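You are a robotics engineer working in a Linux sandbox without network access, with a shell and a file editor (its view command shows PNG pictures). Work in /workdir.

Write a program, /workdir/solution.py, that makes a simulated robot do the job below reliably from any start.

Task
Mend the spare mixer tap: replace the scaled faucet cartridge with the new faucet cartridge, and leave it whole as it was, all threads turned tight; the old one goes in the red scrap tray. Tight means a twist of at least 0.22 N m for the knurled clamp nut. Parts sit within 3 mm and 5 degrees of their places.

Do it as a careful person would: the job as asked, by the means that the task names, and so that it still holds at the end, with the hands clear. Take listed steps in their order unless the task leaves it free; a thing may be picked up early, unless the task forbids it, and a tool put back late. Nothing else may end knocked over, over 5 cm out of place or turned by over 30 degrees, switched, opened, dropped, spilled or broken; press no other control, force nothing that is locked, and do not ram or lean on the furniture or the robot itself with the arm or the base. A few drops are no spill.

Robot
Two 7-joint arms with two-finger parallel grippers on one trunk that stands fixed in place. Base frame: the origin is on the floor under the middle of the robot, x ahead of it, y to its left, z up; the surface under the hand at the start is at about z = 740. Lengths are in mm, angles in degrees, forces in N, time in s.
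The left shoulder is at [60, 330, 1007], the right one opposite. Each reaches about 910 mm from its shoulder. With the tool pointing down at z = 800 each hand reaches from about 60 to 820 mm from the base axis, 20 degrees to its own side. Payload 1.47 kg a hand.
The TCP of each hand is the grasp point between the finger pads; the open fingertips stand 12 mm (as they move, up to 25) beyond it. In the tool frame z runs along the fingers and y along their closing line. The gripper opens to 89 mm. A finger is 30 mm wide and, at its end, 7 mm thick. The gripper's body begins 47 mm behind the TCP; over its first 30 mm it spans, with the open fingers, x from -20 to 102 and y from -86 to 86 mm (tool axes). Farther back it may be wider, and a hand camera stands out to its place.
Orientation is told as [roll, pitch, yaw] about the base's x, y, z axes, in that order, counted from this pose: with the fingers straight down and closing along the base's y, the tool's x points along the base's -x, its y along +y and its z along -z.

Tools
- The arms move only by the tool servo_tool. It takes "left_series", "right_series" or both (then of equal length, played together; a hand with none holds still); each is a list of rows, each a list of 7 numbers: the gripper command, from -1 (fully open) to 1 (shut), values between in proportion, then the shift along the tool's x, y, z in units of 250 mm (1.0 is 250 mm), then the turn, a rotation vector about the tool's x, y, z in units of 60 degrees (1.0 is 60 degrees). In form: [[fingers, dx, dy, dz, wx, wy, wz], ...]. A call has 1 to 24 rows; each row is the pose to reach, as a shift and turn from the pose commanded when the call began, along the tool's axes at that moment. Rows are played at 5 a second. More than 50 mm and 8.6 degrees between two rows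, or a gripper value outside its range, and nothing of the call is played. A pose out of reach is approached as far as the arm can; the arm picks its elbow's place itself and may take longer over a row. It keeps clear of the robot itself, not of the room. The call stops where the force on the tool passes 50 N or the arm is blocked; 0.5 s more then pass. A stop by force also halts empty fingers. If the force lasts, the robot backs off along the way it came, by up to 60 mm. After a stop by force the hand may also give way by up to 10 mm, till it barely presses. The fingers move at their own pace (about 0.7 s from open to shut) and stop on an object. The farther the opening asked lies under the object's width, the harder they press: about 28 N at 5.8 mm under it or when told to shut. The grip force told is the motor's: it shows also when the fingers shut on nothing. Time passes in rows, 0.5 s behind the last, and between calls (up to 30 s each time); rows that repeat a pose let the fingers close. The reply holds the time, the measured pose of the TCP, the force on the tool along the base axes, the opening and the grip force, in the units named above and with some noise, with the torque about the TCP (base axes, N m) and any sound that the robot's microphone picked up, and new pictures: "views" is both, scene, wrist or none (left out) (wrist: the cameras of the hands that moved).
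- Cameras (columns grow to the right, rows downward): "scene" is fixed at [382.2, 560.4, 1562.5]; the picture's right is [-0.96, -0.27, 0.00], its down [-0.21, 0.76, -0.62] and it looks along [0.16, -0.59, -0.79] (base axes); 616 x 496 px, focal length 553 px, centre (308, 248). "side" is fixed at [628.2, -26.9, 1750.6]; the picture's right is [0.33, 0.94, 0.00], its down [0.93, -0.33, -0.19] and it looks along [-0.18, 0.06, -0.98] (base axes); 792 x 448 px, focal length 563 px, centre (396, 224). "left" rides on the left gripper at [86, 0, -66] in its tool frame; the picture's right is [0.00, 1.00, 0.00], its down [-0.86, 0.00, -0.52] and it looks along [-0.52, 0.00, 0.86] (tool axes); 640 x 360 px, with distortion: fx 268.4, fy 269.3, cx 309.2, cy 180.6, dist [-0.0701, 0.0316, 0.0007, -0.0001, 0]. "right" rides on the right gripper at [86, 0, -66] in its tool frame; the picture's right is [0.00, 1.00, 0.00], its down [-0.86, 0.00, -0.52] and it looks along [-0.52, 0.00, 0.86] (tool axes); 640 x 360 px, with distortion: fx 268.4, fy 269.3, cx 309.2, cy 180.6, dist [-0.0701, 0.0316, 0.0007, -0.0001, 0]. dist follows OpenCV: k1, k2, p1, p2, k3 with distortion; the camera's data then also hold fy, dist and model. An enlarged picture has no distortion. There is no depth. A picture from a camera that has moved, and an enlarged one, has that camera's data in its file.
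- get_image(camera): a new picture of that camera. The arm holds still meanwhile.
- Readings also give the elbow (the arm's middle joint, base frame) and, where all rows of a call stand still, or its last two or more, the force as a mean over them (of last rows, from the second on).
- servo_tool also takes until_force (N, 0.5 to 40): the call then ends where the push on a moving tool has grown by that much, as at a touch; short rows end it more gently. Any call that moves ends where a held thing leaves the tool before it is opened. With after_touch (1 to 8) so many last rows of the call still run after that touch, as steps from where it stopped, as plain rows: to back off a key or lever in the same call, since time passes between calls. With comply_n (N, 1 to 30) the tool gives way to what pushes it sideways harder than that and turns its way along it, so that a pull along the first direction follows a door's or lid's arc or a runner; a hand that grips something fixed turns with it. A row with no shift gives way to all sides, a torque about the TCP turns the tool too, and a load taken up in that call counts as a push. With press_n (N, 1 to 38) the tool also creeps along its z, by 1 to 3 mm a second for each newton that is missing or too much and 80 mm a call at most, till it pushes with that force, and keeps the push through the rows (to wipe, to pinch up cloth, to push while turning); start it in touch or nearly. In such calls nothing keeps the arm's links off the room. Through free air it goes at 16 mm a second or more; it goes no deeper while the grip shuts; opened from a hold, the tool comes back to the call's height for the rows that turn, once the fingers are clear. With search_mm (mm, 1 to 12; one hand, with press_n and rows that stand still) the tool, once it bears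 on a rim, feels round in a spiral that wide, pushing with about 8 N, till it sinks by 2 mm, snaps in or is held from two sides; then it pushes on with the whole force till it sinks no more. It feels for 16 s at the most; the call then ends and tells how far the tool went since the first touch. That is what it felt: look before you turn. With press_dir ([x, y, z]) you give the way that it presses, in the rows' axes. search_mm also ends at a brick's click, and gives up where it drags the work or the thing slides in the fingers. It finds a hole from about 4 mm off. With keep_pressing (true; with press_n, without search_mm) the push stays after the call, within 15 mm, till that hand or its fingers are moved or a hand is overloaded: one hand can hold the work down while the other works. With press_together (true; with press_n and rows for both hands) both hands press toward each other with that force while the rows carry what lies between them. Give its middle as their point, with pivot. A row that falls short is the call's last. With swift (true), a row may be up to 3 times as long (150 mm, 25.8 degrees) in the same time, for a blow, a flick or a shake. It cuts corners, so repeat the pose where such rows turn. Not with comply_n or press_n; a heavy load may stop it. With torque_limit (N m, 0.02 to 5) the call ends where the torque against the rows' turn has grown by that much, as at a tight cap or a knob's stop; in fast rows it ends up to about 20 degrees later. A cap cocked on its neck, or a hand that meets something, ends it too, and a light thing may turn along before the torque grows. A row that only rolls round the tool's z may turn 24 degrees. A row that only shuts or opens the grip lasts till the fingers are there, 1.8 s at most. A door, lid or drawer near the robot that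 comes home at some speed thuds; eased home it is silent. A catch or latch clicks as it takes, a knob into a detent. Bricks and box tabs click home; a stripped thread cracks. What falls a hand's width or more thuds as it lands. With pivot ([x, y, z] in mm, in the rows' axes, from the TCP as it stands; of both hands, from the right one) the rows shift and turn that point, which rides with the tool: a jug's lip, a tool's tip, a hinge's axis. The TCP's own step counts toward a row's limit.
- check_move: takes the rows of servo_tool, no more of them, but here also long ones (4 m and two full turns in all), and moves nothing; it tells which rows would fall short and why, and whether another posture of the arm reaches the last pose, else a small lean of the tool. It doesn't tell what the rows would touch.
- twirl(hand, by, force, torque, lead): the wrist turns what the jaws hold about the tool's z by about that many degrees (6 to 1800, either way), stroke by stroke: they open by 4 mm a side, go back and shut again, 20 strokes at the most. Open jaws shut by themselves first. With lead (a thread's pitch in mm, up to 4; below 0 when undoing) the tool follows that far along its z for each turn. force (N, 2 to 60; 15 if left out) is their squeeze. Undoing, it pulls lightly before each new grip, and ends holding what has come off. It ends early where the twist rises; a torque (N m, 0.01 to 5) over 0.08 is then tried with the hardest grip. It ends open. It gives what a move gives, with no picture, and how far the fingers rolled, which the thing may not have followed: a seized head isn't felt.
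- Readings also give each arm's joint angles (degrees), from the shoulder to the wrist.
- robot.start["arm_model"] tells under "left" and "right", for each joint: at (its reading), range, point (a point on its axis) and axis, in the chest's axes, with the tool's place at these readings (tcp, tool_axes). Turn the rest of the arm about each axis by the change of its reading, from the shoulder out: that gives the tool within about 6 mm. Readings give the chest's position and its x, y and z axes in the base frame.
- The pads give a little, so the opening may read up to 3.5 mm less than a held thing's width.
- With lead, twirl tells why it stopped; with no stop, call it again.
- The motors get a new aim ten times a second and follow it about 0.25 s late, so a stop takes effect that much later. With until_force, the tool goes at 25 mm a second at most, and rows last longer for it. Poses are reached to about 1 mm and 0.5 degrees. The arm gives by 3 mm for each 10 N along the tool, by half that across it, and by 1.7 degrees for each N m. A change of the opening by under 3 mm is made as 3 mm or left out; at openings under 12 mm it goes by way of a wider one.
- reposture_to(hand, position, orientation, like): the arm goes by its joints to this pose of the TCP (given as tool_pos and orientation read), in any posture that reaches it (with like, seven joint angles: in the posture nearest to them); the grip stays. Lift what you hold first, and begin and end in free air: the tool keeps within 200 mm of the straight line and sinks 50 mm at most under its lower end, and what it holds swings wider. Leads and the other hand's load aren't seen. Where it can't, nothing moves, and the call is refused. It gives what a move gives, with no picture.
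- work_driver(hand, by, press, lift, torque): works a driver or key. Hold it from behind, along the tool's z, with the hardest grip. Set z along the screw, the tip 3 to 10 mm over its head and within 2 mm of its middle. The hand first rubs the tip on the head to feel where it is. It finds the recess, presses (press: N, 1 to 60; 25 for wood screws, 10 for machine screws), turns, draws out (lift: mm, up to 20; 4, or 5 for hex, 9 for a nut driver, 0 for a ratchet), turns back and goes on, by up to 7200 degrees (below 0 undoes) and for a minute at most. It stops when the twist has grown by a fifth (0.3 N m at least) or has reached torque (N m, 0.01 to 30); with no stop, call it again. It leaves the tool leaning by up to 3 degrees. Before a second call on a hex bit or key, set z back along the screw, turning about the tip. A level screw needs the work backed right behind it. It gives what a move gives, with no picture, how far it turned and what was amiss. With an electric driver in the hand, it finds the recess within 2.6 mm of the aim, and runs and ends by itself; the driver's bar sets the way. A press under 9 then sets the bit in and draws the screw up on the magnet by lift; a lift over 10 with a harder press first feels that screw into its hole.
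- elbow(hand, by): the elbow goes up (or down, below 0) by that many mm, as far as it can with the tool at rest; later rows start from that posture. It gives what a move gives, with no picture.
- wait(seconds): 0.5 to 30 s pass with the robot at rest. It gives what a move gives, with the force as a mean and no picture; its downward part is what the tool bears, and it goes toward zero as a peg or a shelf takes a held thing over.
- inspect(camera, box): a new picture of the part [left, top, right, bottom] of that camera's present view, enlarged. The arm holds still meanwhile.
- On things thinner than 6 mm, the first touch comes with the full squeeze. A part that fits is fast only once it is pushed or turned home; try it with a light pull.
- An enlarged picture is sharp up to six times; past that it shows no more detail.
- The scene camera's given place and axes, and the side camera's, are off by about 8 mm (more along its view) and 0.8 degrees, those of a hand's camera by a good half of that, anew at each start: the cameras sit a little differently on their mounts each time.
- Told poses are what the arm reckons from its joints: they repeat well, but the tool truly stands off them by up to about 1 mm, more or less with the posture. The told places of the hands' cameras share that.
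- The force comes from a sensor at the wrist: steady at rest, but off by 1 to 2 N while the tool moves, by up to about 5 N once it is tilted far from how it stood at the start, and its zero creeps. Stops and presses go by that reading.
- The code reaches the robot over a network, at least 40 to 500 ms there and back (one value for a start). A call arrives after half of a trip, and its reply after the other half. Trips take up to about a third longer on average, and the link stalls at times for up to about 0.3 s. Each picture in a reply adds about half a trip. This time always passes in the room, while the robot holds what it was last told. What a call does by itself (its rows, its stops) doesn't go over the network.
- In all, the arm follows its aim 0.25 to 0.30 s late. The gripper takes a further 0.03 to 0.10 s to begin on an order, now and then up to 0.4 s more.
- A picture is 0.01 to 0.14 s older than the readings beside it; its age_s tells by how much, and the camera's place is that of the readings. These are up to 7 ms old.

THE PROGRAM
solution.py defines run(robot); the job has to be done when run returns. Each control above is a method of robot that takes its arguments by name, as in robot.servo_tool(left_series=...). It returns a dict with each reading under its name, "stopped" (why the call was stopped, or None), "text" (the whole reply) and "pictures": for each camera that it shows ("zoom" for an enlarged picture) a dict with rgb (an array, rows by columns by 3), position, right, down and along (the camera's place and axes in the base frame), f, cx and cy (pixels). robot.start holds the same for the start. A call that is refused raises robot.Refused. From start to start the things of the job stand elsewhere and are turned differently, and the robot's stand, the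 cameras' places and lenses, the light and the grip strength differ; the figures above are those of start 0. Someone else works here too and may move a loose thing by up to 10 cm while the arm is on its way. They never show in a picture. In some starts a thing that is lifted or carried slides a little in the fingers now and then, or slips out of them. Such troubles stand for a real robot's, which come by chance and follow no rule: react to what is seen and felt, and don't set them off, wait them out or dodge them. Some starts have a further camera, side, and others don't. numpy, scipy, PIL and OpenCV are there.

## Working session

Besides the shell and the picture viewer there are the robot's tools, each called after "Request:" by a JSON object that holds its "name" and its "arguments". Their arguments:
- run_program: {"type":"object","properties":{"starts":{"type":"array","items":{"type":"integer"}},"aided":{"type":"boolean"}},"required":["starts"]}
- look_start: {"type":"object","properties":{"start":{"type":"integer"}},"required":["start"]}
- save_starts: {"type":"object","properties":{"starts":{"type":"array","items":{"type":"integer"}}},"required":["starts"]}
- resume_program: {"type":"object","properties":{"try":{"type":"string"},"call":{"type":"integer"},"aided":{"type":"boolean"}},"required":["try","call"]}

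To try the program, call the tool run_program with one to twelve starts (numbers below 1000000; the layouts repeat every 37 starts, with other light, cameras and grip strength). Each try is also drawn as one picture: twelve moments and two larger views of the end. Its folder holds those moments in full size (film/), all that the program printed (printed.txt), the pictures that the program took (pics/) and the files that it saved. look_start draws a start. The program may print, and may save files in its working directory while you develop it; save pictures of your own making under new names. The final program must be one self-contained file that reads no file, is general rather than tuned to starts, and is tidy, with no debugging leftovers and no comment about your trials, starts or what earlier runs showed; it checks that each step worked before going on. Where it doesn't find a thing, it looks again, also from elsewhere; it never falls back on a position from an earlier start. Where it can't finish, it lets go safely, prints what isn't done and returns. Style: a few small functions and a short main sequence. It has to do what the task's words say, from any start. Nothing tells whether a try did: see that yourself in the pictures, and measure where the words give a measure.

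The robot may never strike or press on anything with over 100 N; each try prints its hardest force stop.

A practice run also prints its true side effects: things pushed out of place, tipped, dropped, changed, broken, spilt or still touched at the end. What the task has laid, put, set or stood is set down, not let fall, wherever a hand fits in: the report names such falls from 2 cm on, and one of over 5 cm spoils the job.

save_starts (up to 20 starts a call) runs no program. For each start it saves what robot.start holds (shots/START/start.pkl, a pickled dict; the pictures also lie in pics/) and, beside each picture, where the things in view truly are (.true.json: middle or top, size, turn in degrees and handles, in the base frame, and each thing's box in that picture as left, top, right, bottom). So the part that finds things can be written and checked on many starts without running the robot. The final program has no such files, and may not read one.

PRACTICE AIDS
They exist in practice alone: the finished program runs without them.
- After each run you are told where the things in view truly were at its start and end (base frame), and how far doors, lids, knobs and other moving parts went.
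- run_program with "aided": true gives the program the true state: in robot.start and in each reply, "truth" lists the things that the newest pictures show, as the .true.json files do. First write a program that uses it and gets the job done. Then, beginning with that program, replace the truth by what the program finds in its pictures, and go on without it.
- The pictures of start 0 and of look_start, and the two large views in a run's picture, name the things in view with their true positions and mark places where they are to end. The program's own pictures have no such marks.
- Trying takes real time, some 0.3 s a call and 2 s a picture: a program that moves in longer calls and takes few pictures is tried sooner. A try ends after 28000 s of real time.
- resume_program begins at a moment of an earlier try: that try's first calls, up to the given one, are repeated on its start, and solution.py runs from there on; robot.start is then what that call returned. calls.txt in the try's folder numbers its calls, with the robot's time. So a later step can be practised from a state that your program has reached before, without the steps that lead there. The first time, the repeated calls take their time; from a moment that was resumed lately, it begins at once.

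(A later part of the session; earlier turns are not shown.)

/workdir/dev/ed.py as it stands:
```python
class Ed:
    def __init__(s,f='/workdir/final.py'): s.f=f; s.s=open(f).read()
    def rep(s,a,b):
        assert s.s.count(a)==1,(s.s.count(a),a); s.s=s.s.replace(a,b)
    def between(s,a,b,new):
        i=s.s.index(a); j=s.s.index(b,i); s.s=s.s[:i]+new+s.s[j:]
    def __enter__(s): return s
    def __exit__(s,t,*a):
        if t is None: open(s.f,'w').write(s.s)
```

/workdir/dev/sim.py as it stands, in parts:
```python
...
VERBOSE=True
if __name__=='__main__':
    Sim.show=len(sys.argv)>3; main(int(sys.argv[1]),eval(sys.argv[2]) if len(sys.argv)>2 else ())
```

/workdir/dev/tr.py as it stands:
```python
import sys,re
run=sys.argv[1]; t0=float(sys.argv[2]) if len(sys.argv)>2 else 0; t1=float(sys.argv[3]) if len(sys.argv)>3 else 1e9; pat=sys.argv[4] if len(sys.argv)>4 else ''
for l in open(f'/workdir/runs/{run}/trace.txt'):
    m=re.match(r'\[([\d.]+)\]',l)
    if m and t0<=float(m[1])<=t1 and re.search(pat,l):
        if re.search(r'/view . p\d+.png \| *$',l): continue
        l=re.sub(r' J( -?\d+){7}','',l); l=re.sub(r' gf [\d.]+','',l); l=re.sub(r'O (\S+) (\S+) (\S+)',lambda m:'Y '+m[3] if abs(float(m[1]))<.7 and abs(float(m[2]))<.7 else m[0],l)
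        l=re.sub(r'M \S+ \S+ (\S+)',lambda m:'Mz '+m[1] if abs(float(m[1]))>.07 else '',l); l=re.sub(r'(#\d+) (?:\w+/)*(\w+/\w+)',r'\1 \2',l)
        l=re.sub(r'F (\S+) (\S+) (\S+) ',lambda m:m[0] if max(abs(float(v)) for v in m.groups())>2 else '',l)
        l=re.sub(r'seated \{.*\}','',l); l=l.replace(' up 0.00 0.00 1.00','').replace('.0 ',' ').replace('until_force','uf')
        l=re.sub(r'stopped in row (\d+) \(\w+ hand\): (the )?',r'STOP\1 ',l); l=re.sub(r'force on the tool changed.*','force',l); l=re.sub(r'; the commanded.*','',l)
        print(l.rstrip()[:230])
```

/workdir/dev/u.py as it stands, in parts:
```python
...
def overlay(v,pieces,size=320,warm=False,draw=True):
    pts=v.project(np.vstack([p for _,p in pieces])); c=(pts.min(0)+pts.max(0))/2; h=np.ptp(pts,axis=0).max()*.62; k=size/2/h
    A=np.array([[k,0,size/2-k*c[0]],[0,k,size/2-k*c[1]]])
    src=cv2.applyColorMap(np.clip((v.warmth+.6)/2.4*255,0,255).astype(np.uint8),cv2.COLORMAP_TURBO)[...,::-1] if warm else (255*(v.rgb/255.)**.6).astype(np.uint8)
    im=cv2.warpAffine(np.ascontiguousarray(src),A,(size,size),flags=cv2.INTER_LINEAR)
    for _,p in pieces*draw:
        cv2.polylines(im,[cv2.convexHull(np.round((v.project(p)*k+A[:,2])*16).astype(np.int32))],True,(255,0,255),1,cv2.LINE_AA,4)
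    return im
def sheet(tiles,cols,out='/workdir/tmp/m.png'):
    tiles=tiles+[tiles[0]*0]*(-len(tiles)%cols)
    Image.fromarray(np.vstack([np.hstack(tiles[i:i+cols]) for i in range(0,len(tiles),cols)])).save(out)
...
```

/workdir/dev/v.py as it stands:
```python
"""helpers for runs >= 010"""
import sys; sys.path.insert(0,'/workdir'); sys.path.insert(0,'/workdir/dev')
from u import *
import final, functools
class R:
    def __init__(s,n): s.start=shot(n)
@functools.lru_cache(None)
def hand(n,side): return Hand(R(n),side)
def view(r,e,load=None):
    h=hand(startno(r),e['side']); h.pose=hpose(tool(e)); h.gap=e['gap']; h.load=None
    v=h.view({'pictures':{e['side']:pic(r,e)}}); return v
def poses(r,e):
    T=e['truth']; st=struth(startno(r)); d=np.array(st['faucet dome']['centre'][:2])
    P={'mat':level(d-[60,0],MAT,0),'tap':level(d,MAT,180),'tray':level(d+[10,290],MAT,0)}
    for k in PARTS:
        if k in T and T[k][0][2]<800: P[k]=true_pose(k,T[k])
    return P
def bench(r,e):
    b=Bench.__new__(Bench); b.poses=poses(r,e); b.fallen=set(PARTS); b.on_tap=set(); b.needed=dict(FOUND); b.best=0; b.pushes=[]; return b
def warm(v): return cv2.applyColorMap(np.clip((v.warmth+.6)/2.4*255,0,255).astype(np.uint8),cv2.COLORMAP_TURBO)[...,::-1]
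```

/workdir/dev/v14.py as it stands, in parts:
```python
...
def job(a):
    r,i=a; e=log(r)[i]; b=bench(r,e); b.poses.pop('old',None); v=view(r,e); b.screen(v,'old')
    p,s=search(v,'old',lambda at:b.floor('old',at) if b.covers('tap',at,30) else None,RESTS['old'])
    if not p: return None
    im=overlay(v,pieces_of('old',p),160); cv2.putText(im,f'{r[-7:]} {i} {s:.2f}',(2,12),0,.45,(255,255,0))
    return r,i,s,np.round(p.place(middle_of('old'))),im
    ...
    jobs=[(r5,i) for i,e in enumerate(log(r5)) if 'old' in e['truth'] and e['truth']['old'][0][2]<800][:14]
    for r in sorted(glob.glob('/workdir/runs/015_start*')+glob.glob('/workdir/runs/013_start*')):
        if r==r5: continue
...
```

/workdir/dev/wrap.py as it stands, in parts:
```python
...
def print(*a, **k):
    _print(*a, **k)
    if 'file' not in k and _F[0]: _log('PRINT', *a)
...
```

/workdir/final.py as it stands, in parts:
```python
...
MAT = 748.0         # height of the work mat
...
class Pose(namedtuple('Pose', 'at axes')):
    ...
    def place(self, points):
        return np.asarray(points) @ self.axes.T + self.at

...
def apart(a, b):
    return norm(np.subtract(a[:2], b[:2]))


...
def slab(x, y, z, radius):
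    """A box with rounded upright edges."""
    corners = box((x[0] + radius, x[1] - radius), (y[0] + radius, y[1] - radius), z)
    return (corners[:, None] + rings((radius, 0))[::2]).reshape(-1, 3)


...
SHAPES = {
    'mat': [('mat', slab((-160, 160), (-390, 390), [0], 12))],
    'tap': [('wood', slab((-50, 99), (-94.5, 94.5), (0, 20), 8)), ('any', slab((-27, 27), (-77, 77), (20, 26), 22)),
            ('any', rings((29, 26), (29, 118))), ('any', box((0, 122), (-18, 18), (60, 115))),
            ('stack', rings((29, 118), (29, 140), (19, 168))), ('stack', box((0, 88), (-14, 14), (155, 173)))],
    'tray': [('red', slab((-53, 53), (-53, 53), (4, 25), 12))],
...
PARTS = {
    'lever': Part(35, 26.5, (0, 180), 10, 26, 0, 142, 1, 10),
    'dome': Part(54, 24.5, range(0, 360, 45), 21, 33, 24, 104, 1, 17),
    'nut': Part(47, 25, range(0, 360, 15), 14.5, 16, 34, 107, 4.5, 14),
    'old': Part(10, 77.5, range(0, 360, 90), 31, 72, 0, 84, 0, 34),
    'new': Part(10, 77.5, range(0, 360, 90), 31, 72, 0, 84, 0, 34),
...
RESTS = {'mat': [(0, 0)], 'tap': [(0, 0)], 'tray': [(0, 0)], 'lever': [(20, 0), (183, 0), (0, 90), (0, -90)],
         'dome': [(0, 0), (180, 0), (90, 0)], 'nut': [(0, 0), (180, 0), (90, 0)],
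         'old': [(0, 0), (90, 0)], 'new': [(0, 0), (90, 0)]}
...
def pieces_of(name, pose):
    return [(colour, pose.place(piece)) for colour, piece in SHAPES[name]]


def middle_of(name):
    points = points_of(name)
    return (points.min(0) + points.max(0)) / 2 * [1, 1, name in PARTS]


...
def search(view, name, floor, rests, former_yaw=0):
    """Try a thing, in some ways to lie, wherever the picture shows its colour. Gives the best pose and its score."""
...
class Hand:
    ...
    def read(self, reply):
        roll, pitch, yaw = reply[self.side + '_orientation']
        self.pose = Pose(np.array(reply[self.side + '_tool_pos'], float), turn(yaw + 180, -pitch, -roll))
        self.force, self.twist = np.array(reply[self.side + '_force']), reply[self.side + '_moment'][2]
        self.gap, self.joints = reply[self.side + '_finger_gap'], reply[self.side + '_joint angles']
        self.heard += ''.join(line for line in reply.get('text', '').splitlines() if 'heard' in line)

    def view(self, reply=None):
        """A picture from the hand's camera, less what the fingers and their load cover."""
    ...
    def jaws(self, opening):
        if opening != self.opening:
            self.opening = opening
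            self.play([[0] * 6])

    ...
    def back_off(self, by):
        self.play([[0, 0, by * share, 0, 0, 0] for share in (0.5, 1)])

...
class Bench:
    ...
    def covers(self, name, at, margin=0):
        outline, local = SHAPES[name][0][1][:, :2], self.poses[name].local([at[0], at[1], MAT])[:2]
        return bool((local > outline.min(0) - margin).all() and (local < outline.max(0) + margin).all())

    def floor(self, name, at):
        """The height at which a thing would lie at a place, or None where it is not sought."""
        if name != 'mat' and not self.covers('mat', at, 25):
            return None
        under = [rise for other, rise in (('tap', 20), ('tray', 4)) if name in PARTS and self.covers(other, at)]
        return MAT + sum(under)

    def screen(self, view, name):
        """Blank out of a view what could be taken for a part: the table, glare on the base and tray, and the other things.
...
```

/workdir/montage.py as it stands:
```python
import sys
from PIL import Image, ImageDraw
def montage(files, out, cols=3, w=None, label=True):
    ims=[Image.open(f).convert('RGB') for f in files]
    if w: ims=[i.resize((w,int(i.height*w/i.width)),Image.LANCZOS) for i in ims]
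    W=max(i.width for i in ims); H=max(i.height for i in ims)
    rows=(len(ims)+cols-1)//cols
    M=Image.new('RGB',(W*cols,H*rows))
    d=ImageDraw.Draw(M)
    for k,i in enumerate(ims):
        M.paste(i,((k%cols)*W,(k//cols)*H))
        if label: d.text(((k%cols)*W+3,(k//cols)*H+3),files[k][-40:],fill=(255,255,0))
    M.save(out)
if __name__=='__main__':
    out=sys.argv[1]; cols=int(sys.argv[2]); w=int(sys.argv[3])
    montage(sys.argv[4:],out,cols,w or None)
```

```bash
cd /workdir; python dev/tr.py 016_start1 0 9999 ' (new|tap):|PRINT' | cut -c1-220 | tail -48
```

```text
[0.0] PRINT PLAN ['nut off lift .3', 'nut off lift .9', 'dome on across .85']
[161.3] PRINT DROPPED nut off lift .3
[161.3] PRINT remove nut: staged
[207.7] PRINT DROPPED nut off lift .9
[207.7] PRINT remove nut: staged
[238.5] #137 unscrew/stroke r 13 torque_limit=0.5 P 558.5 -169.2 885.2 Y 52.4  gap 48.2 |  nut:558 -169 868 y-60 t0 old:559 -170 868 y-88 t0 tap:523 -170 807 y-88 t0 STOP2 torque grew by the amount asked
[320.7] #187 shut/jaws r 1  P 576 -381 826 Y -99.2  gap 10.1 |  new:575 -381 784 y80 t1
[321.8] #188 open_for/jaws r 1  P 576 -380.9 826 Y -99.2  gap 36 |  new:575 -382 784 y80 t0
[326.5] #191 rise/move r 6  P 576.4 -381.5 969.8 Y 171  gap 10.1 |  new:576 -381 928 y81 t0
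[328.1] #192 travel/stroke r 8  P 576.4 -381.8 970.4 Y -83.6  gap 0 |  new:577 -382 784 y146 t0 heard: thud STOP6 held thing left the tool
[329.6] PRINT fit new: the fingers are empty
[362.7] #220 shut/jaws r 1  P 577.6 -379.5 826.2 Y 146.9  gap 10.1 |  new:577 -381 784 y147 t1
[364.5] #221 rise/move r 6  P 577.2 -380.3 970.3 Y 146.9  gap 10.1 |  new:577 -382 928 y147 t1
[366.2] #222 travel/stroke r 5  P 577.1 -379.7 969.9 Y -111.6  gap 10.1 |  new:578 -380 928 y-112 t1
[368.5] #223 travel/move r 8  P 558.3 -168.1 970.3 Y -87.9  gap 10.1 |  new:560 -167 928 y-88 t0
[372.7] #224 set_on/feel r 18 uf=4 P 558.6 -169.3 909.8 Y -88  gap 10.1 |  new:560 -169 868 y-88 t0 STOP17 force
[413.3] #248 set_on/feel r 24 uf=4 P 558.5 -169.3 885.5 Y -11.7 F 1.7 -0.6 -3  gap 49 |  new:559 -169 868 y-86 t0 nut:558 -169 868 y-29 t0 STOP22 force
[423.8] #254 feel_top/feel r 21 uf=4 P 558.6 -168.9 900.7 Y 1.7  gap 34.6 |  new:560 -169 868 y-86 t0 nut:559 -169 868 y-29 t0 STOP20 force
[435.4] #261 screw_on/stroke r 13 press_n=4 torque_limit=0.5 P 558.1 -169.9 884 Y 47.6 F -0.6 -2.6 3.3  gap 49 |  new:559 -169 868 y-86 t0 nut:558 -169 867 y31 t0
[441.5] #264 shut/jaws r 1  P 557.8 -169.1 883.4 Y -12.2  gap 49 |  new:560 -169 868 y-86 t0
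[444.8] #265 screw_on/stroke r 13 torque_limit=0.5 P 558.1 -169.6 882.1 Y 47.7 F -0.3 -2.2 0.5  gap 49 |  new:559 -169 868 y-86 t0 nut:558 -169 866 y91 t0
[451.1] #268 shut/jaws r 1  P 557.7 -169.3 882.5 Y -11.9  gap 49 |  new:560 -169 868 y-86 t0
[466.1] #273 screw_on/stroke r 24 torque_limit=0.15 P 559.1 -169.3 880.8 Y -162.1 F 2.9 -0.3 0.5  gap 49 |  new:559 -169 868 y-86 t0 nut:558 -169 864 y0 t0
[537.7] #312 press_home/press r 10 press_n=26 P 560.1 -167.8 910 O -0.3 -0.7 2 F -8.6 -7.6 24.7 Mz -0.12 gap 22 |  new:560 -169 868 y-86 t0 dome:559 -169 869 y-87 t0 heard: snap
[583.5] #339 press_home/press r 10 press_n=26 P 559.6 -167.9 940.2 Y 1.7 F -8.1 -2.7 24.4  gap 0 |  dome:559 -169 869 y-87 t0 lever:525 -170 906 y-88 t0 tap:524 -170 807 y-89 t0 heard: snap
[590.4] PRINT The tap is mended.
```

```bash
cd /workdir && for n in 0 1 4 7 9 17; do echo "== $n"; python dev/tr.py 016_start$n 0 9999 'unscrew/(feel|stroke)|DROPPED nut|feel_top nut' | cut -c1-170 | sed -n '5,14p'; done
```

```text
== 0
[139.2] #76 unscrew/feel r 3 uf=8 P 557.4 -20.1 885.1 Y 1.8  gap 47.2 |  STOP3 force
[140.1] #77 unscrew/feel r 1 uf=8 P 557.4 -20.1 885.1 Y 1.8  gap 47.2 |
[149.6] #81 unscrew/stroke r 13 torque_limit=0.5 P 557.2 -20.4 886.1 Y 1.9  gap 47.2 |  nut:558 -21 868 y32 t0
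[150.9] #82 unscrew/feel r 3 uf=8 P 557 -20.6 896.4 Y 1.9  gap 47.2 |  nut:558 -21 878 y32 t0
[154.6] PRINT DROPPED nut off lift .5
[163.1]   > feel_top nut 5.7  axis 557.6 -20.2 748 yaw 179.8
[174.2] #98 unscrew/feel r 3 uf=8 P 557.4 -20.5 884.7 Y -90.3  gap 47.2 |  nut:557 -21 868 y30 t0 tap:522 -21 807 y-90 t0 STOP3 force
[175.9] #99 unscrew/feel r 1 uf=8 P 557.6 -20.8 885.3 Y -90.3  gap 47.2 |  nut:557 -21 869 y30 t0
[186.8] #104 unscrew/stroke r 13 torque_limit=0.5 P 557.6 -19.9 885.9 Y 2.3  gap 47.6 |  nut:558 -20 868 y-30 t1
[188.0] #105 unscrew/feel r 3 uf=8 P 558.1 -19.8 896.7 Y 2  gap 47.6 |  nut:558 -20 879 y-30 t1
== 1
[144.0] #76 unscrew/feel r 3 uf=8 P 558.4 -169.8 885.1 Y -12.1  gap 49 |  STOP3 force
[144.8] #77 unscrew/feel r 1 uf=8 P 558.4 -169.8 885.1 Y -12.1  gap 49 |
[156.5] #83 unscrew/stroke r 13 torque_limit=0.5 P 557.5 -170.1 886.6 Y -12.2 F -1.5 2.2 0.7  gap 49 |  nut:558 -170 868 y30 t0
[157.8] #84 unscrew/feel r 3 uf=8 P 558.4 -171.1 896.9 Y -12.4  gap 49 |  nut:559 -171 879 y30 t0
[161.3] PRINT DROPPED nut off lift .3
[170.5]   > feel_top nut 5  axis 558.4 -170.5 748 yaw 180.0
[183.4] #101 unscrew/feel r 3 uf=8 P 558.4 -170.2 884.8 Y -89.7  gap 47.5 |  STOP3 force
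[184.3] #102 unscrew/feel r 1 uf=8 P 558.4 -170.2 884.8 Y -89.7  gap 47.5 |
[190.9] #106 unscrew/stroke r 13 torque_limit=0.5 P 557.9 -170.7 884.8 Y 67.1  gap 47.9 |  nut:558 -169 868 y12 t0 STOP3 torque grew by the amount asked
[192.2] #107 unscrew/feel r 3 uf=8 P 557.9 -170.7 884.9 Y 67.1  gap 47.9 |  STOP3 force
== 4
[133.2] #72 unscrew/feel r 3 uf=8 P 658.3 -69.5 884.6 Y -6.6  gap 48.3 |  STOP3 force
[134.0] #73 unscrew/feel r 1 uf=8 P 658.3 -69.5 884.6 Y -6.6  gap 48.3 |
[143.3] #77 unscrew/stroke r 13 torque_limit=0.5 P 658 -69.3 885.6 Y -6.3  gap 47.9 |  nut:658 -69 868 y28 t0
[144.5] #78 unscrew/feel r 3 uf=8 P 658 -69.6 896.1 Y -6.5  gap 47.9 |  nut:658 -70 879 y27 t0
[149.1] PRINT DROPPED nut off lift 1
[157.6]   > feel_top nut 5  axis 658.3 -69.4 748 yaw 179.8
[168.8] #94 unscrew/feel r 3 uf=8 P 658.3 -69.8 884.4 Y -90.3  gap 48.3 |  STOP3 force
[169.6] #95 unscrew/feel r 1 uf=8 P 658.3 -69.8 884.4 Y -90.3  gap 48.3 |
[176.8] #100 unscrew/stroke r 13 torque_limit=0.5 P 657.4 -71.5 884.3 Y 56.6 F -2.3 -1.8 -0.1  gap 48.6 |  nut:658 -69 868 y5 t0 old:660 -69 868 y-90 t0 STOP2 torque grew
[178.1] #101 unscrew/feel r 3 uf=8 P 657.4 -71.5 884.4 Y 56.7  gap 48.6 |  STOP3 force
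== 7
[130.7] #70 unscrew/feel r 3 uf=8 P 608.2 -119.7 885 Y -9.4  gap 48.6 |  STOP3 force
[131.5] #71 unscrew/feel r 1 uf=8 P 608.2 -119.7 885 Y -9.4  gap 48.6 |
[141.0] #75 unscrew/stroke r 13 torque_limit=0.5 P 608.3 -119.6 885.9 Y -8.8  gap 48.3 |  nut:608 -120 868 y29 t1
[142.3] #76 unscrew/feel r 3 uf=8 P 608.5 -119.6 895.4 Y -9  gap 48.3 |  nut:608 -120 878 y29 t1
[146.5] PRINT DROPPED nut off lift .6
[155.1]   > feel_top nut 6.1  axis 608.5 -120 748 yaw -179.5
[167.4] #93 unscrew/feel r 3 uf=8 P 608.4 -120.4 885.8 Y -89.6  gap 47.6 |  STOP3 force
[169.1] #94 unscrew/feel r 1 uf=8 P 608.4 -120.3 885.9 Y -89.6  gap 47.6 |  old:609 -120 868 y-90 t0
[178.8] #98 unscrew/stroke r 13 torque_limit=0.5 P 607.5 -119.4 887.4 Y -8.8 F -2.9 1.5 -0.7  gap 48.6 |  nut:608 -120 869 y-30 t0
[180.1] #99 unscrew/feel r 3 uf=8 P 609 -120.4 898 Y -8.9  gap 48.6 |  nut:610 -121 879 y-30 t0 old:610 -120 868 y-90 t0
== 9
[144.6] #73 unscrew/feel r 3 uf=8 P 608 -170.4 884 Y -13.9  gap 48.8 |  old:609 -170 868 y-90 t0 STOP3 force
[145.6] #74 unscrew/feel r 1 uf=8 P 608 -170.4 884 Y -13.9  gap 48.8 |
[155.7] #78 unscrew/stroke r 13 torque_limit=0.5 P 607.6 -170.4 885.2 Y -13.4  gap 48.8 |  nut:608 -170 868 y30 t0 old:609 -170 868 y-90 t0
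[157.2] #79 unscrew/feel r 3 uf=8 P 607.8 -170.4 895.6 Y -13.6  gap 48.8 |  nut:608 -170 879 y30 t0
[160.7] PRINT DROPPED nut off lift .15
[170.4]   > feel_top nut 4.7  axis 608 -170.4 748 yaw -179.5
[182.9] #95 unscrew/feel r 3 uf=8 P 608.1 -170.2 884.6 Y -89.5  gap 47.6 |  STOP3 force
[183.9] #96 unscrew/feel r 1 uf=8 P 608 -170.2 884.6 Y -89.5  gap 47.6 |
[191.2] #100 unscrew/stroke r 13 torque_limit=0.5 P 608.1 -170.2 884.7 O -0.4 0.9 81.7  gap 47.2 |  nut:608 -170 868 y21 t0 old:610 -170 868 y-90 t0 STOP3 torque grew by 
[192.5] #101 unscrew/feel r 3 uf=8 P 608.1 -170.2 884.7 O -0.4 0.9 81.8  gap 47.2 |  dome:522 -507 772 y2 t145 STOP3 force
== 17
[156.2] #71 unscrew/feel r 3 uf=8 P 607.9 30.9 884.8 Y 3.3  gap 47.5 |  STOP3 force
[157.3] #72 unscrew/feel r 1 uf=8 P 607.8 30.9 884.8 Y 3.3  gap 47.3 |
[168.0] #76 unscrew/stroke r 13 torque_limit=0.5 P 607.3 31.1 886.1 Y 3.6  gap 47.3 |  nut:608 31 868 y33 t0
[169.5] #77 unscrew/feel r 3 uf=8 P 607.3 31.1 895.8 Y 3.4  gap 47.3 |  nut:608 30 878 y33 t0
[174.7] PRINT DROPPED nut off lift .7
[184.7]   > feel_top nut 5  axis 607.6 31.2 748 yaw -179.8
[198.4] #93 unscrew/feel r 3 uf=8 P 607.7 31.4 885.1 Y -89.9  gap 48 |  nut:608 30 868 y33 t0 STOP3 force
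[199.5] #94 unscrew/feel r 1 uf=8 P 607.7 31.4 885.1 Y -89.9 F -2.3 -0.3 -0.3  gap 48 |
[208.5] #99 unscrew/stroke r 13 torque_limit=0.5 P 607.6 31.5 883.9 Y 73.1  gap 48 |  nut:608 30 868 y17 t0 STOP2 torque grew by the amount asked
[209.9] #100 unscrew/feel r 3 uf=8 P 607.6 31.3 884.1 Y 73.2  gap 48 |  STOP3 force
```

```bash
cd /workdir && for a in "1 183 262" "4 168 260" "9 182 260" "17 198 290"; do set -- $a; echo "== $1"; python dev/tr.py 016_start$1 $2 $3 'unscrew/(feel|stroke)|DROPPED nut|feel_top nut|PRINT|take_off/feel' | cut -c1-170 | head -24; done
```

```text
== 1
[183.4] #101 unscrew/feel r 3 uf=8 P 558.4 -170.2 884.8 Y -89.7  gap 47.5 |  STOP3 force
[184.3] #102 unscrew/feel r 1 uf=8 P 558.4 -170.2 884.8 Y -89.7  gap 47.5 |
[190.9] #106 unscrew/stroke r 13 torque_limit=0.5 P 557.9 -170.7 884.8 Y 67.1  gap 47.9 |  nut:558 -169 868 y12 t0 STOP3 torque grew by the amount asked
[192.2] #107 unscrew/feel r 3 uf=8 P 557.9 -170.7 884.9 Y 67.1  gap 47.9 |  STOP3 force
[193.1] #108 unscrew/feel r 1 uf=8 P 557.9 -170.7 884.9 Y 67.1  gap 47.9 |
[201.5] #113 unscrew/stroke r 13 torque_limit=0.5 P 558.3 -169.7 885.8 Y -12  gap 48.2 |  nut:558 -170 869 y-48 t0
[202.8] #114 unscrew/feel r 3 uf=8 P 558.1 -170 895.5 Y -12.1  gap 48.2 |  nut:558 -170 879 y-48 t0
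[205.5] #115 take_off/feel r 10 uf=25 P 557.9 -169.5 932.2 Y -12  gap 48.2 |  nut:558 -170 916 y-48 t0
[207.7] PRINT DROPPED nut off lift .9
[207.7] PRINT remove nut: staged
[210.7] #120 feel_top/jaws r 1  P 558.4 -170.3 969.4 Y -12.1  gap 33.5 |
[212.2] #121 travel/move r 4  P 558 -169.8 970.6 Y 1  gap 33.5 |
[216.9] #122 feel_top/feel r 21 uf=4 P 559.1 -170 900.8 Y 1  gap 33.5 |  STOP20 force
[216.9]   > feel_top nut 5  axis 558.4 -170.2 748 yaw -179.0
[220.9] #125 take_off/feel r 5 uf=5 P 557.8 -170.4 884.1 Y 1  gap 72.7 |
[230.8] #132 unscrew/feel r 3 uf=8 P 558.3 -168.8 885 Y -89.2  gap 49 |  STOP3 force
[231.6] #133 unscrew/feel r 1 uf=8 P 558.3 -168.8 885 Y -89.2  gap 49 |
[238.5] #137 unscrew/stroke r 13 torque_limit=0.5 P 558.5 -169.2 885.2 Y 52.4  gap 48.2 |  nut:558 -169 868 y-60 t0 old:559 -170 868 y-88 t0 tap:523 -170 807 y-88 t0 STOP
[239.7] #138 unscrew/feel r 3 uf=8 P 558.5 -169.2 885.2 Y 52.6  gap 48.2 |  STOP3 force
[240.6] #139 unscrew/feel r 1 uf=8 P 558.5 -169.2 885.2 Y 52.6  gap 48.2 |
[248.2] #143 unscrew/stroke r 13 torque_limit=0.5 P 558.3 -169.1 885.7 Y -12.3  gap 49 |  nut:558 -169 868 y-120 t0
[249.5] #144 unscrew/feel r 3 uf=8 P 558.3 -169.3 896.8 Y -12.2  gap 49 |  nut:558 -169 879 y-120 t0
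[252.2] #145 take_off/feel r 10 uf=25 P 558.9 -169.2 936.6 Y -12.2  gap 49 |  nut:559 -169 919 y-120 t0
== 4
[168.8] #94 unscrew/feel r 3 uf=8 P 658.3 -69.8 884.4 Y -90.3  gap 48.3 |  STOP3 force
[169.6] #95 unscrew/feel r 1 uf=8 P 658.3 -69.8 884.4 Y -90.3  gap 48.3 |
[176.8] #100 unscrew/stroke r 13 torque_limit=0.5 P 657.4 -71.5 884.3 Y 56.6 F -2.3 -1.8 -0.1  gap 48.6 |  nut:658 -69 868 y5 t0 old:660 -69 868 y-90 t0 STOP2 torque grew
[178.1] #101 unscrew/feel r 3 uf=8 P 657.4 -71.5 884.4 Y 56.7  gap 48.6 |  STOP3 force
[178.9] #102 unscrew/feel r 1 uf=8 P 657.4 -71.5 884.4 Y 56.6 F -4.2 -3.1 -0.1  gap 48.6 |
[186.0] #106 unscrew/stroke r 13 torque_limit=0.5 P 657.7 -69.9 885.6 Y -6.1  gap 48.6 |  nut:658 -70 868 y-54 t0
[187.4] #107 unscrew/feel r 3 uf=8 P 657.8 -70.7 895.8 Y -6.3  gap 48.6 |  nut:658 -71 878 y-54 t0 old:660 -70 868 y-90 t0
[190.0] #108 take_off/feel r 10 uf=25 P 658 -70.3 935.9 Y -6.2  gap 48.6 |  nut:659 -70 919 y-54 t0
[207.6] #118 feel_top/jaws r 1  P 659.1 -70.3 969.6 Y -6.7  gap 0 |
[208.8] #119 travel/move r 3  P 658.6 -70 969.7 Y 0.1  gap 0 |
[212.1] #120 feel_top/feel r 13 uf=4 P 658.8 -69.3 928.3 Y 0.1  gap 0 |  STOP13 force
[216.1] #123 take_off/feel r 6 uf=5 P 658 -69.8 909.5 Y 0.1  gap 36 |
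[223.4] #128 take_off/feel r 10 uf=25 P 658 -70.1 949.2 Y -89.8  gap 10.1 |  old:659 -70 907 y-90 t0
== 9
[182.9] #95 unscrew/feel r 3 uf=8 P 608.1 -170.2 884.6 Y -89.5  gap 47.6 |  STOP3 force
[183.9] #96 unscrew/feel r 1 uf=8 P 608 -170.2 884.6 Y -89.5  gap 47.6 |
[191.2] #100 unscrew/stroke r 13 torque_limit=0.5 P 608.1 -170.2 884.7 O -0.4 0.9 81.7  gap 47.2 |  nut:608 -170 868 y21 t0 old:610 -170 868 y-90 t0 STOP3 torque grew by 
[192.5] #101 unscrew/feel r 3 uf=8 P 608.1 -170.2 884.7 O -0.4 0.9 81.8  gap 47.2 |  dome:522 -507 772 y2 t145 STOP3 force
[193.4] #102 unscrew/feel r 1 uf=8 P 608.1 -170.2 884.7 O -0.4 0.9 81.8  gap 47.2 |
[200.1] #107 unscrew/stroke r 13 torque_limit=0.5 P 607.8 -172.1 884.6 Y 70.8 F -2.9 -4.5 2.1  gap 47.6 |  nut:608 -170 868 y10 t0 STOP3 torque grew by the amount asked
[201.5] #108 unscrew/feel r 3 uf=8 P 607.8 -172 884.6 Y 71 F -1.4 -3 0.2  gap 47.6 |  STOP3 force
[202.5] #109 unscrew/feel r 1 uf=8 P 607.8 -172 884.6 Y 71 F -1.1 -2.9 0.3  gap 47.6 |  dome:522 -506 772 y2 t145
[210.1] #113 unscrew/stroke r 13 torque_limit=0.5 P 608 -170.3 885.6 Y -13.8  gap 48.4 |  nut:609 -170 868 y-50 t1 dome:522 -507 772 y2 t145
[211.4] #114 unscrew/feel r 3 uf=8 P 607.7 -170.5 895.8 Y -13.9  gap 48.4 |  nut:608 -170 879 y-50 t1
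[214.4] #115 take_off/feel r 11 uf=25 P 608.6 -170.9 936.6 Y -13.9  gap 48.4 |  nut:609 -170 919 y-50 t1
[236.5] #126 feel_top/jaws r 1  P 608.1 -169.3 970.6 Y -13.5  gap 0 |
[238.1] #127 travel/move r 4  P 608.2 -170.6 970 Y 0.4  gap 0 |
[241.5] #128 feel_top/feel r 13 uf=4 P 608.5 -169.6 928 Y 0.4  gap 0 |  STOP13 force
[246.0] #131 take_off/feel r 6 uf=5 P 608.1 -170.6 909 Y 0.4  gap 36 |
[254.4] #136 take_off/feel r 11 uf=25 P 608 -169.6 949.1 Y -89.6  gap 10 |  old:609 -169 908 y-90 t0
== 17
[198.4] #93 unscrew/feel r 3 uf=8 P 607.7 31.4 885.1 Y -89.9  gap 48 |  nut:608 30 868 y33 t0 STOP3 force
[199.5] #94 unscrew/feel r 1 uf=8 P 607.7 31.4 885.1 Y -89.9 F -2.3 -0.3 -0.3  gap 48 |
[208.5] #99 unscrew/stroke r 13 torque_limit=0.5 P 607.6 31.5 883.9 Y 73.1  gap 48 |  nut:608 30 868 y17 t0 STOP2 torque grew by the amount asked
[209.9] #100 unscrew/feel r 3 uf=8 P 607.6 31.3 884.1 Y 73.2  gap 48 |  STOP3 force
[211.1] #101 unscrew/feel r 1 uf=8 P 607.6 31.3 884.1 Y 73.2  gap 48 |
[219.3] #105 unscrew/stroke r 13 torque_limit=0.5 P 607.6 31.2 884.5 Y 3.3  gap 48.7 |  nut:608 31 868 y-43 t1
[220.8] #106 unscrew/feel r 3 uf=8 P 607.7 31.4 895.9 Y 3.4  gap 48.7 |  nut:608 31 879 y-43 t1
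[223.7] #107 take_off/feel r 10 uf=25 P 607.6 31.8 935.3 Y 3.4  gap 48.7 |  nut:608 31 919 y-43 t1
[246.0] #117 feel_top/jaws r 1  P 607.2 31.3 970.1 Y 3.6  gap 0 |
[247.3] #118 travel/move r 2  P 607.4 31.2 969.5 Y 0.4  gap 0 |
[250.9] #119 feel_top/feel r 13 uf=4 P 608.2 32 928.2 Y 0.4  gap 0 |  STOP13 force
[256.0] #122 take_off/feel r 6 uf=5 P 607.6 31.4 908.9 Y 0.4  gap 36 |
[264.3] #127 take_off/feel r 5 uf=25 P 607.8 31 929.9 Y -89.8  gap 10.1 |  old:610 30 889 y-90 t0
[267.0] PRINT DROPPED old off lift .5
[267.0] PRINT scrap old: staged
[273.0] #133 feel_top/jaws r 1  P 608 31.2 970.2 Y 3.2  gap 0 |
[274.3] #134 travel/move r 2  P 606.8 31.4 969.9 Y 0.4  gap 0 |
[277.9] #135 feel_top/feel r 13 uf=4 P 607.8 31.7 928.4 Y 0.4  gap 0 |  STOP13 force
[282.8] #138 take_off/feel r 6 uf=5 P 607.2 31.7 909.2 Y 0.4  gap 36 |
```

```bash
cd /workdir && cat > dev/yaws.py <<'E'
import re,glob,sys
for d in sorted(glob.glob('/workdir/runs/01[1-9]_start*')):
    try: L=open(d+'/trace.txt').read().splitlines()
    except: continue
    tap=-90; seq=[]; lev=[]; last=None; ll=None
    for l in L:
        m=re.search(r' tap:\S+ \S+ \S+ y(-?\d+)',l)
        if m: tap=int(m[1])
        w=re.search(r'#\d+ (\S+)',l); w='/'.join(w[1].split('/')[-2:]) if w else ''
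        m=re.search(r' new:\S+ \S+ (\S+) y(-?\d+)',l)
        if m and 866<float(m[1])<870 and int(m[2])!=last: last=int(m[2]); seq.append(f'{last-tap}@{w}')
        m=re.search(r' lever:\S+ \S+ (\S+) y(-?\d+)',l)
        if m and seq and 904<float(m[1])<925 and int(m[2])!=ll: ll=int(m[2]); lev.append(f'{ll-tap}@{w}')
    if seq: print(d[14:],'new',*seq,'| lever',*lev)
E
python dev/yaws.py | cut -c1-260
```

```text
011_start0 new 0@set_on/feel | lever 1@set_on/feel 0@open_for/jaws
011_start1 new 0@set_on/feel -1@feel_top/feel | lever 0@set_on/feel -1@set_on/press 0@set_on/press -1@open_for/jaws 0@feel_top/feel
011_start10 new 0@set_on/feel 3@set_on/press -1@set_on/feel 0@set_on/feel -1@press_home/press | lever 0@set_on/feel -1@open_for/jaws 0@feel_top/feel -1@press_home/press
011_start13 new 0@set_on/feel | lever 0@set_on/feel
011_start16 new 0@set_on/feel | lever 1@set_on/feel -1@open_for/jaws 0@feel_top/feel
011_start17 new 0@set_on/press | lever 0@set_on/feel
011_start3 new 0@set_on/feel | lever 2@set_on/feel 0@feel_top/feel
011_start7 new 0@set_on/feel 2@set_on/press 0@set_on/feel 3@set_on/press 0@set_on/feel 4@set_on/press 0@set_on/feel -1@set_on/feel | lever 1@set_on/feel -1@open_for/jaws
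012_start7 new 0@set_on/feel | lever -1@set_on/feel 0@open_for/jaws
013_start0 new -1@set_on/feel | lever -2@set_on/feel -1@open_for/jaws
013_start1 new 1@set_on/feel | lever
013_start13 new 0@set_on/feel | lever
013_start15 new 0@set_on/feel | lever
013_start17 new 0@set_on/press | lever
013_start2 new 1@set_on/feel 0@travel/jaws -1@shut/jaws -3@rise/move | lever
013_start3 new 0@open_for/jaws 1@set_on/feel 0@press_home/press | lever 1@set_on/feel 0@open_for/jaws
013_start5 new 0@set_on/feel | lever 0@set_on/feel
015_start0 new 1@set_on/feel | lever -2@set_on/feel 1@open_for/jaws 0@feel_top/feel
015_start1 new 0@set_on/feel | lever 2@set_on/feel 1@set_on/press 0@set_on/press
015_start15 new -1@set_on/feel | lever 0@set_on/feel -1@feel_top/feel
015_start17 new -1@set_on/feel | lever 1@set_on/feel -1@open_for/jaws
015_start2 new 1@set_on/feel 2@travel/move | lever
015_start3 new 1@set_on/feel 0@set_on/feel | lever
015_start4 new 0@open_for/jaws | lever -3@set_on/feel
015_start6 new 0@set_on/feel -1@set_on/feel | lever
015_start7 new 0@set_on/feel | lever
015_start9 new 1@set_on/feel 0@screw_on/tighten | lever 0@set_on/feel 1@feel_top/feel
016_start0 new -1@set_on/feel | lever
016_start1 new 0@set_on/feel 2@set_on/feel | lever -1@set_on/feel 0@open_for/jaws
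016_start13 new 1@set_on/feel | lever -1@set_on/feel 0@open_for/jaws
016_start15 new 1@set_on/press | lever 7@set_on/feel 6@set_on/press 4@open_for/jaws
016_start17 new 0@set_on/feel | lever 0@set_on/feel
016_start2 new 1@set_on/feel | lever
016_start3 new 1@set_on/feel | lever 0@set_on/feel 1@open_for/jaws
016_start4 new 1@set_on/feel 0@press_home/press | lever 0@set_on/feel 1@open_for/jaws 0@feel_top/feel
016_start6 new 0@set_on/feel -1@set_on/press | lever 1@set_on/feel -1@open_for/jaws
016_start7 new 0@set_on/feel | lever -3@set_on/feel 0@feel_top/feel
016_start9 new 0@set_on/feel | lever 2@set_on/feel 0@open_for/jaws
```

```bash
cd /workdir && python - <<'E'
import json
for n in (0,5,13):
    L=json.load(open(f'/workdir/runs/016_start{n}/log.json')); print(n,len(L),L[-1]['name'],L[-1]['tag'],{k:v for k,v in L[-1]['truth'].items() if k in('old','lever','tap')})
E
python dev/tr.py 016_start0 0 9999 'spot lever True' | tail -2; python dev/tr.py 016_start13 200 480 'PRINT|spot old T| old:|push_clear/' | cut -c1-190 | tail -44; python montage.py tmp/m.png 2 640 $(ls runs/016_start0/p0*.png | tail -1) $(ls runs/016_start5/p0*.png | tail -2) runs/016_start5/film/11*.png
```

```text
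0 72 p071.png fetch/locate/look/view {'lever': [[659.0, -8.0, 759.0], 63.0, 88], 'tap': [[523.0, -20.0, 807.0], -90.0, 0], 'old': [[569.0, 269.0, 788.0], -66.0, 0]}
5 94 p093.png hover/locate/look/view {'lever': [[539.0, -420.0, 757.0], -131.0, 19], 'tap': [[573.0, -120.0, 807.0], -90.0, 0], 'old': [[583.0, -71.0, 817.0], -4.0, 0]}
13 75 p074.png hover/locate/look/view {'lever': [[674.0, -120.0, 906.0], -90.0, 0], 'tap': [[673.0, -120.0, 807.0], -90.0, 0], 'old': [[717.0, 168.0, 768.0], -73.0, 90]}
[651.3]   > spot lever True p69 637 -31.9 774.7 yaw -147 up 0.05 0.00 -1.00 s0.24
[658.2]   > spot lever True p71 637.2 -32 774.7 yaw -152 up 0.05 0.00 -1.00 s0.24
[304.1]   > spot old True p26 662.7 -61.1 785.5 yaw -177.8 up -1.00 0.00 0.00 s0.53
[306.5]   > spot old True p27 663.6 -62.5 785.5 yaw 179.2 up -1.00 0.00 0.00 s0.57
[314.3] #161 travel/stroke r 4  P 662.3 -61.7 969.9 Y -89.6  gap 0 |
[315.4] #162 travel/move r 2  P 686 -62.4 969.6 Y -89.4  gap 0 |
[317.1] #163 travel/move r 5  P 685.9 -61.7 844.2 Y -90.4  gap 0 |
[320.2] #164 push_clear/feel r 12 uf=5 P 686.3 -62.3 805.7 Y -90.4  gap 0 |  STOP12 force
[324.5] #165 push_clear/feel r 18 uf=8 P 615.6 -62.4 805.4 Y -90.3  gap 0 |  old:572 -57 769 y112 t118
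[325.6] #166 push_clear/feel r 2 uf=8 P 624.1 -62.7 805.6 Y -90.4  gap 0 |
[325.6] PRINT scrap old: it had to be pushed clear
[330.6]   > spot old True p28 604.2 -61.8 785.5 yaw 171 up -1.00 0.00 0.00 s0.82
[333.1]   > spot old True p29 606.4 -61.1 765.5 yaw 175 up -1.00 0.00 0.00 s0.76
[343.9]   > spot old True p30 606.1 -61.2 765.5 yaw 175.2 up -1.00 0.00 0.00 s0.78
[351.0] #177 push_clear/jaws l 1  P 605.7 -63.4 970.1 Y -5.6  gap 0 |
[354.2] #178 travel/stroke l 12  P 605.4 -63.3 970.3 Y -91.2  gap 0 |
[355.4] #179 travel/move l 2  P 629.6 -60 960.2 Y -90.3  gap 0 |
[357.1] #180 travel/move l 5  P 629.7 -58.8 843.6 Y -89.9  gap 0 |
[360.2] #181 push_clear/feel l 12 uf=5 P 629.4 -60.3 798.3 Y -89.9  gap 0 |
[364.5] #182 push_clear/feel l 18 uf=8 P 560.2 -60.3 799.3 Y -89.8  gap 0 |  old:516 -62 764 y123 t108
[365.6] #183 push_clear/feel l 2 uf=8 P 567.5 -60.1 797.6 Y -89.9  gap 0 |  old:519 -61 765 y97 t93
[365.6] PRINT scrap old: it had to be pushed clear
[367.7] #184 rise/move l 7  P 567.7 -59.6 971.4 Y -89.9  gap 0 |  old:520 -61 765 y92 t90
[372.2]   > spot old True p31 555.7 -62.6 765.5 yaw -178.5 up -1.00 0.00 0.00 s0.91
[374.9]   > spot old True p32 554.7 -62.5 765.5 yaw -178.8 up -1.00 0.00 0.00 s0.82
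[374.9]   > spot old True p33 554.6 -62.5 765.5 yaw -178.8 up -1.00 0.00 0.00 s0.82
[385.2] #191 travel/stroke l 14  P 556 -63.1 970 Y -56.6  gap 0 |
[386.5] #192 travel/move l 3  P 543.8 -96.9 968.9 Y -60.4  gap 0 |
[388.4] #193 travel/move l 6  P 543.8 -97.6 827.8 O 0.2 -19.9 -60.1  gap 0 |
[391.5] #194 push_clear/feel l 12 uf=5 P 543.2 -97.6 781.7 O 0.2 -19.9 -60.2  gap 0 |
[395.8] #195 push_clear/feel l 18 uf=8 P 524.9 -30 781.9 O 0.2 -20 -60.1  gap 0 |  old:509 -1 764 y94 t90
[397.1] #196 push_clear/feel l 3 uf=8 P 527.2 -38.3 781.7 O 0.2 -19.9 -60.2  gap 0 |  old:509 -2 764 y94 t90
[397.1] PRINT scrap old: it had to be pushed clear
[404.0]   > spot old True p34 543.4 -2.7 765.5 yaw -176.8 up -1.00 -0.00 0.00 s0.77
[406.8]   > spot old True p35 543.3 -1.7 765.5 yaw -176.2 up -1.00 -0.00 0.00 s0.78
[406.8]   > spot old True p36 543.5 -1.7 765.5 yaw -176.2 up -1.00 -0.00 0.00 s0.78
[423.3] #212 shut/jaws l 1  P 527.5 0.3 781.8 Y -176.7  gap 34.5 |  old:508 0 764 y94 t91
[425.4] #213 rise/move l 7  P 527.5 0.4 969.8 Y -176.7  gap 34.5 |  old:508 0 952 y94 t91
[427.9] #214 travel/stroke l 9  P 527.1 0.3 970.3 Y -4.7  gap 34.5 |  old:546 -2 953 y-94 t91
[430.4] #215 travel/move l 9  P 718.8 166.6 970.3 Y 15.8  gap 34.5 |  old:738 171 953 y-73 t91
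[430.4] #216 look/view l p039.png |  old:738 171 952 y-73 t91
[432.1] #217 travel/move l 2  P 697.8 164.2 969.9 Y 16.3  gap 34.5 |  old:717 169 952 y-73 t91
[433.9] #218 travel/move l 5  P 697.6 163.6 855.5 Y 16.2  gap 34.5 |  old:717 168 838 y-73 t91
[438.5] #219 put_down/feel l 22 uf=4 P 697.6 164.4 785.8 Y 16.2  gap 34.5 |  old:717 169 768 y-73 t91 STOP20 force
[439.6] #220 open_for/jaws l 1  P 698.5 164.1 785.8 Y 16.2  gap 61.2 |  old:717 168 768 y-73 t90
[442.8]   > spot old True p40 682.8 158.2 769.5 yaw 16.3 up -1.00 -0.00 0.00 s0.89
```

View /workdir/tmp/m.png

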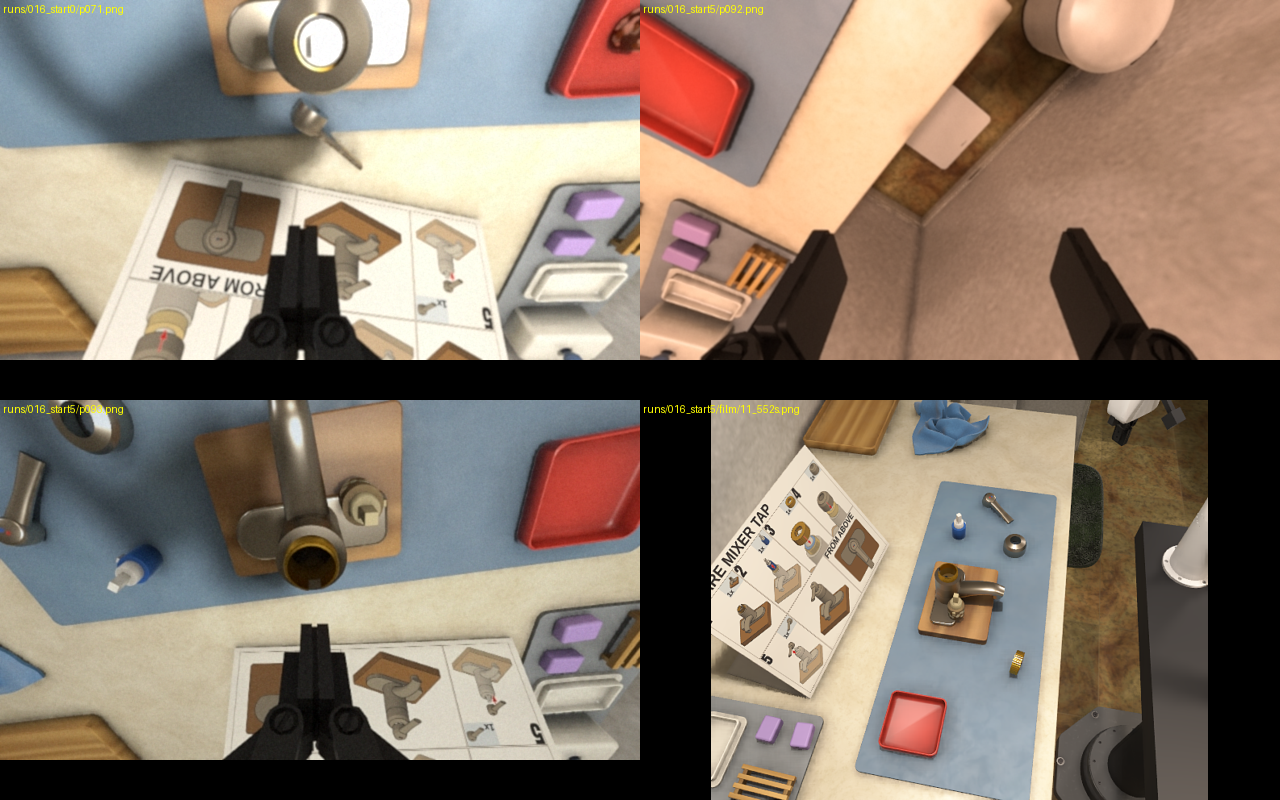

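```bash
cd /workdir/dev && grep -n "slab((-27\|'any', 'stack'\|def covers\|def floor\|(6, 26, 32)" ../final.py && cp ../final.py final_run016.py && python - <<'E'
from ed import Ed
with Ed() as e:
    e.rep("('any', slab((-27, 27), (-77, 77), (20, 26), 22))","('plate', slab((-27, 27), (-77, 77), (20, 33), 22))")
    e.rep("dict.fromkeys(('any', 'stack'), red * np.nan)","dict.fromkeys(('any', 'plate', 'stack'), red * np.nan)")
    e.rep('''    def covers(self, name, at, margin=0):
        outline, local = SHAPES[name][0][1][:, :2], self''','''    def covers(self, name, at, margin=0, piece=0):
        outline, local = SHAPES[name][piece][1][:, :2], self''')
    e.rep('''        under = [rise for other, rise in (('tap', 20), ('tray', 4)) if name in PARTS and self.covers(other, at)]
        return MAT + sum(under)
''','''        ledges = (('tap', 0, 20), ('tap', 1, 33), ('tray', 0, 4)) * (name in PARTS)
        return MAT + max((rise for other, piece, rise in ledges if self.covers(other, at, 0, piece)), default=0)
''')
    e.rep('''        for other, pose in self.poses.items():
            for colour, piece in pieces_of(other, pose):
                if other != name and colour not in ('mat', 'red', 'wood'):
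''','''        grounds = ('mat', 'red', 'wood') + ('plate',) * (name not in ('lever', 'dome'))
        for other, pose in self.poses.items():
            for colour, piece in pieces_of(other, pose):
                if other != name and colour not in grounds:
''')
    e.rep("for height in (6, 26, 32)]","for height in (6, 26, 39)]")
    e.rep('''    hand, turned = bench.worker, 0
    hand.back_off(4)
''','''    hand, turned = bench.worker, 0
    hand.back_off(10)
    hand.jaws(0)        # on the square stem: this turns the cartridge to the middle of its play
''')
E
cat > v17.py <<'E'
from v import *
import glob
from multiprocessing import Pool
def job(a):
    r,i,name=a; e=log(r)[i]; b=bench(r,e); b.poses.pop(name,None); v=view(r,e); b.screen(v,name)
    p,s=search(v,name,lambda at:b.floor(name,at) if b.covers('tap',at,10) else None,RESTS[name])
    if not p: return None
    im=overlay(v,pieces_of(name,p),160); cv2.putText(im,f'{r[-7:]} {i} {s:.2f}',(2,12),0,.45,(255,255,0))
    return r,i,s,np.round(p.place(middle_of(name))),im,name
if __name__=='__main__':
    r5='/workdir/runs/016_start5'; r2='/workdir/runs/015_start2'
    jobs=[(r5,i,'old') for i,e in enumerate(log(r5)) if 'old' in e['truth'] and 810<e['truth']['old'][0][2]<820][:13]+[(r2,i,'nut') for i in (37,38,39,40,41,48,49,50)]
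    for r in sorted(glob.glob('/workdir/runs/015_start*')+glob.glob('/workdir/runs/013_start*')):
        if r==r2: continue
        L=log(r)
        for name in ('old','nut','new'):
            I=[i for i,e in enumerate(L) if 'locate' in e['tag'] and name in e['truth'] and 'tap' in e['truth'] and apart(e['truth'][name][0],e['truth']['tap'][0])>170]
            jobs+=[(r,i,name) for i in I[::4][:4]]
    with Pool(2) as P: R=[x for x in P.map(job,jobs) if x]
    T=[x for x in R if x[0] in(r5,r2)]; print('true',[(x[5],x[1],float(round(x[2],2)),x[3].tolist()) for x in T]); tiles=[x[4] for x in sorted(T,key=lambda x:-x[2])[:8]]
    for name in ('old','nut','new'):
        F=sorted([x for x in R if x[0] not in(r5,r2) and x[5]==name],key=lambda x:-x[2]); print('false',name,len(F),[float(round(x[2],2)) for x in F[:14]]); tiles+=[x[4] for x in F[:8]]
    sheet(tiles,8)
E
time python v17.py
```

```text
135:    'tap': [('wood', slab((-50, 99), (-94.5, 94.5), (0, 20), 8)), ('any', slab((-27, 27), (-77, 77), (20, 26), 22)),
210:        self.maps.update(dict.fromkeys(('any', 'stack'), red * np.nan))
521:    def covers(self, name, at, margin=0):
525:    def floor(self, name, at):
722:    places = [(behind, MAT + height, False) for height in (6, 26, 32)] + [(core, max(top, MAT + 26), True)]
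true [('old', 9, 0.52, [586.0, -72.0, 817.0]), ('old', 10, 0.44, [586.0, -72.0, 817.0]), ('old', 12, 0.24, [609.0, -82.0, 798.0]), ('old', 13, 0.36, [654.0, -37.0, 766.0]), ('old', 14, 0.01, [643.0, -80.0, 786.0]), ('old', 15, 0.06, [523.0, -88.0, 786.0]), ('old', 17, -0.12, [645.0, -201.0, 804.0]), ('old', 20, 0.43, [584.0, -70.0, 817.0]), ('old', 21, 0.43, [586.0, -70.0, 817.0]), ('nut', 37, 0.32, [594.0, -192.0, 804.0]), ('nut', 39, 0.61, [582.0, -179.0, 804.0]), ('nut', 40, 0.34, [567.0, -50.0, 791.0]), ('nut', 48, 0.51, [586.0, -186.0, 791.0]), ('nut', 49, 0.5, [585.0, -185.0, 791.0]), ('nut', 50, 0.35, [593.0, -195.0, 804.0])]
false old 51 [0.37, 0.26, 0.2, 0.16, 0.13, 0.12, 0.09, 0.08, 0.08, 0.07, 0.07, 0.07, 0.06, 0.06]
false nut 26 [0.29, 0.13, 0.12, 0.07, 0.06, 0.05, 0.05, 0.04, 0.04, 0.04, 0.04, 0.04, 0.04, 0.04]
false new 0 []
real	0m37.423s
user	1m5.182s
sys	0m0.626s
```

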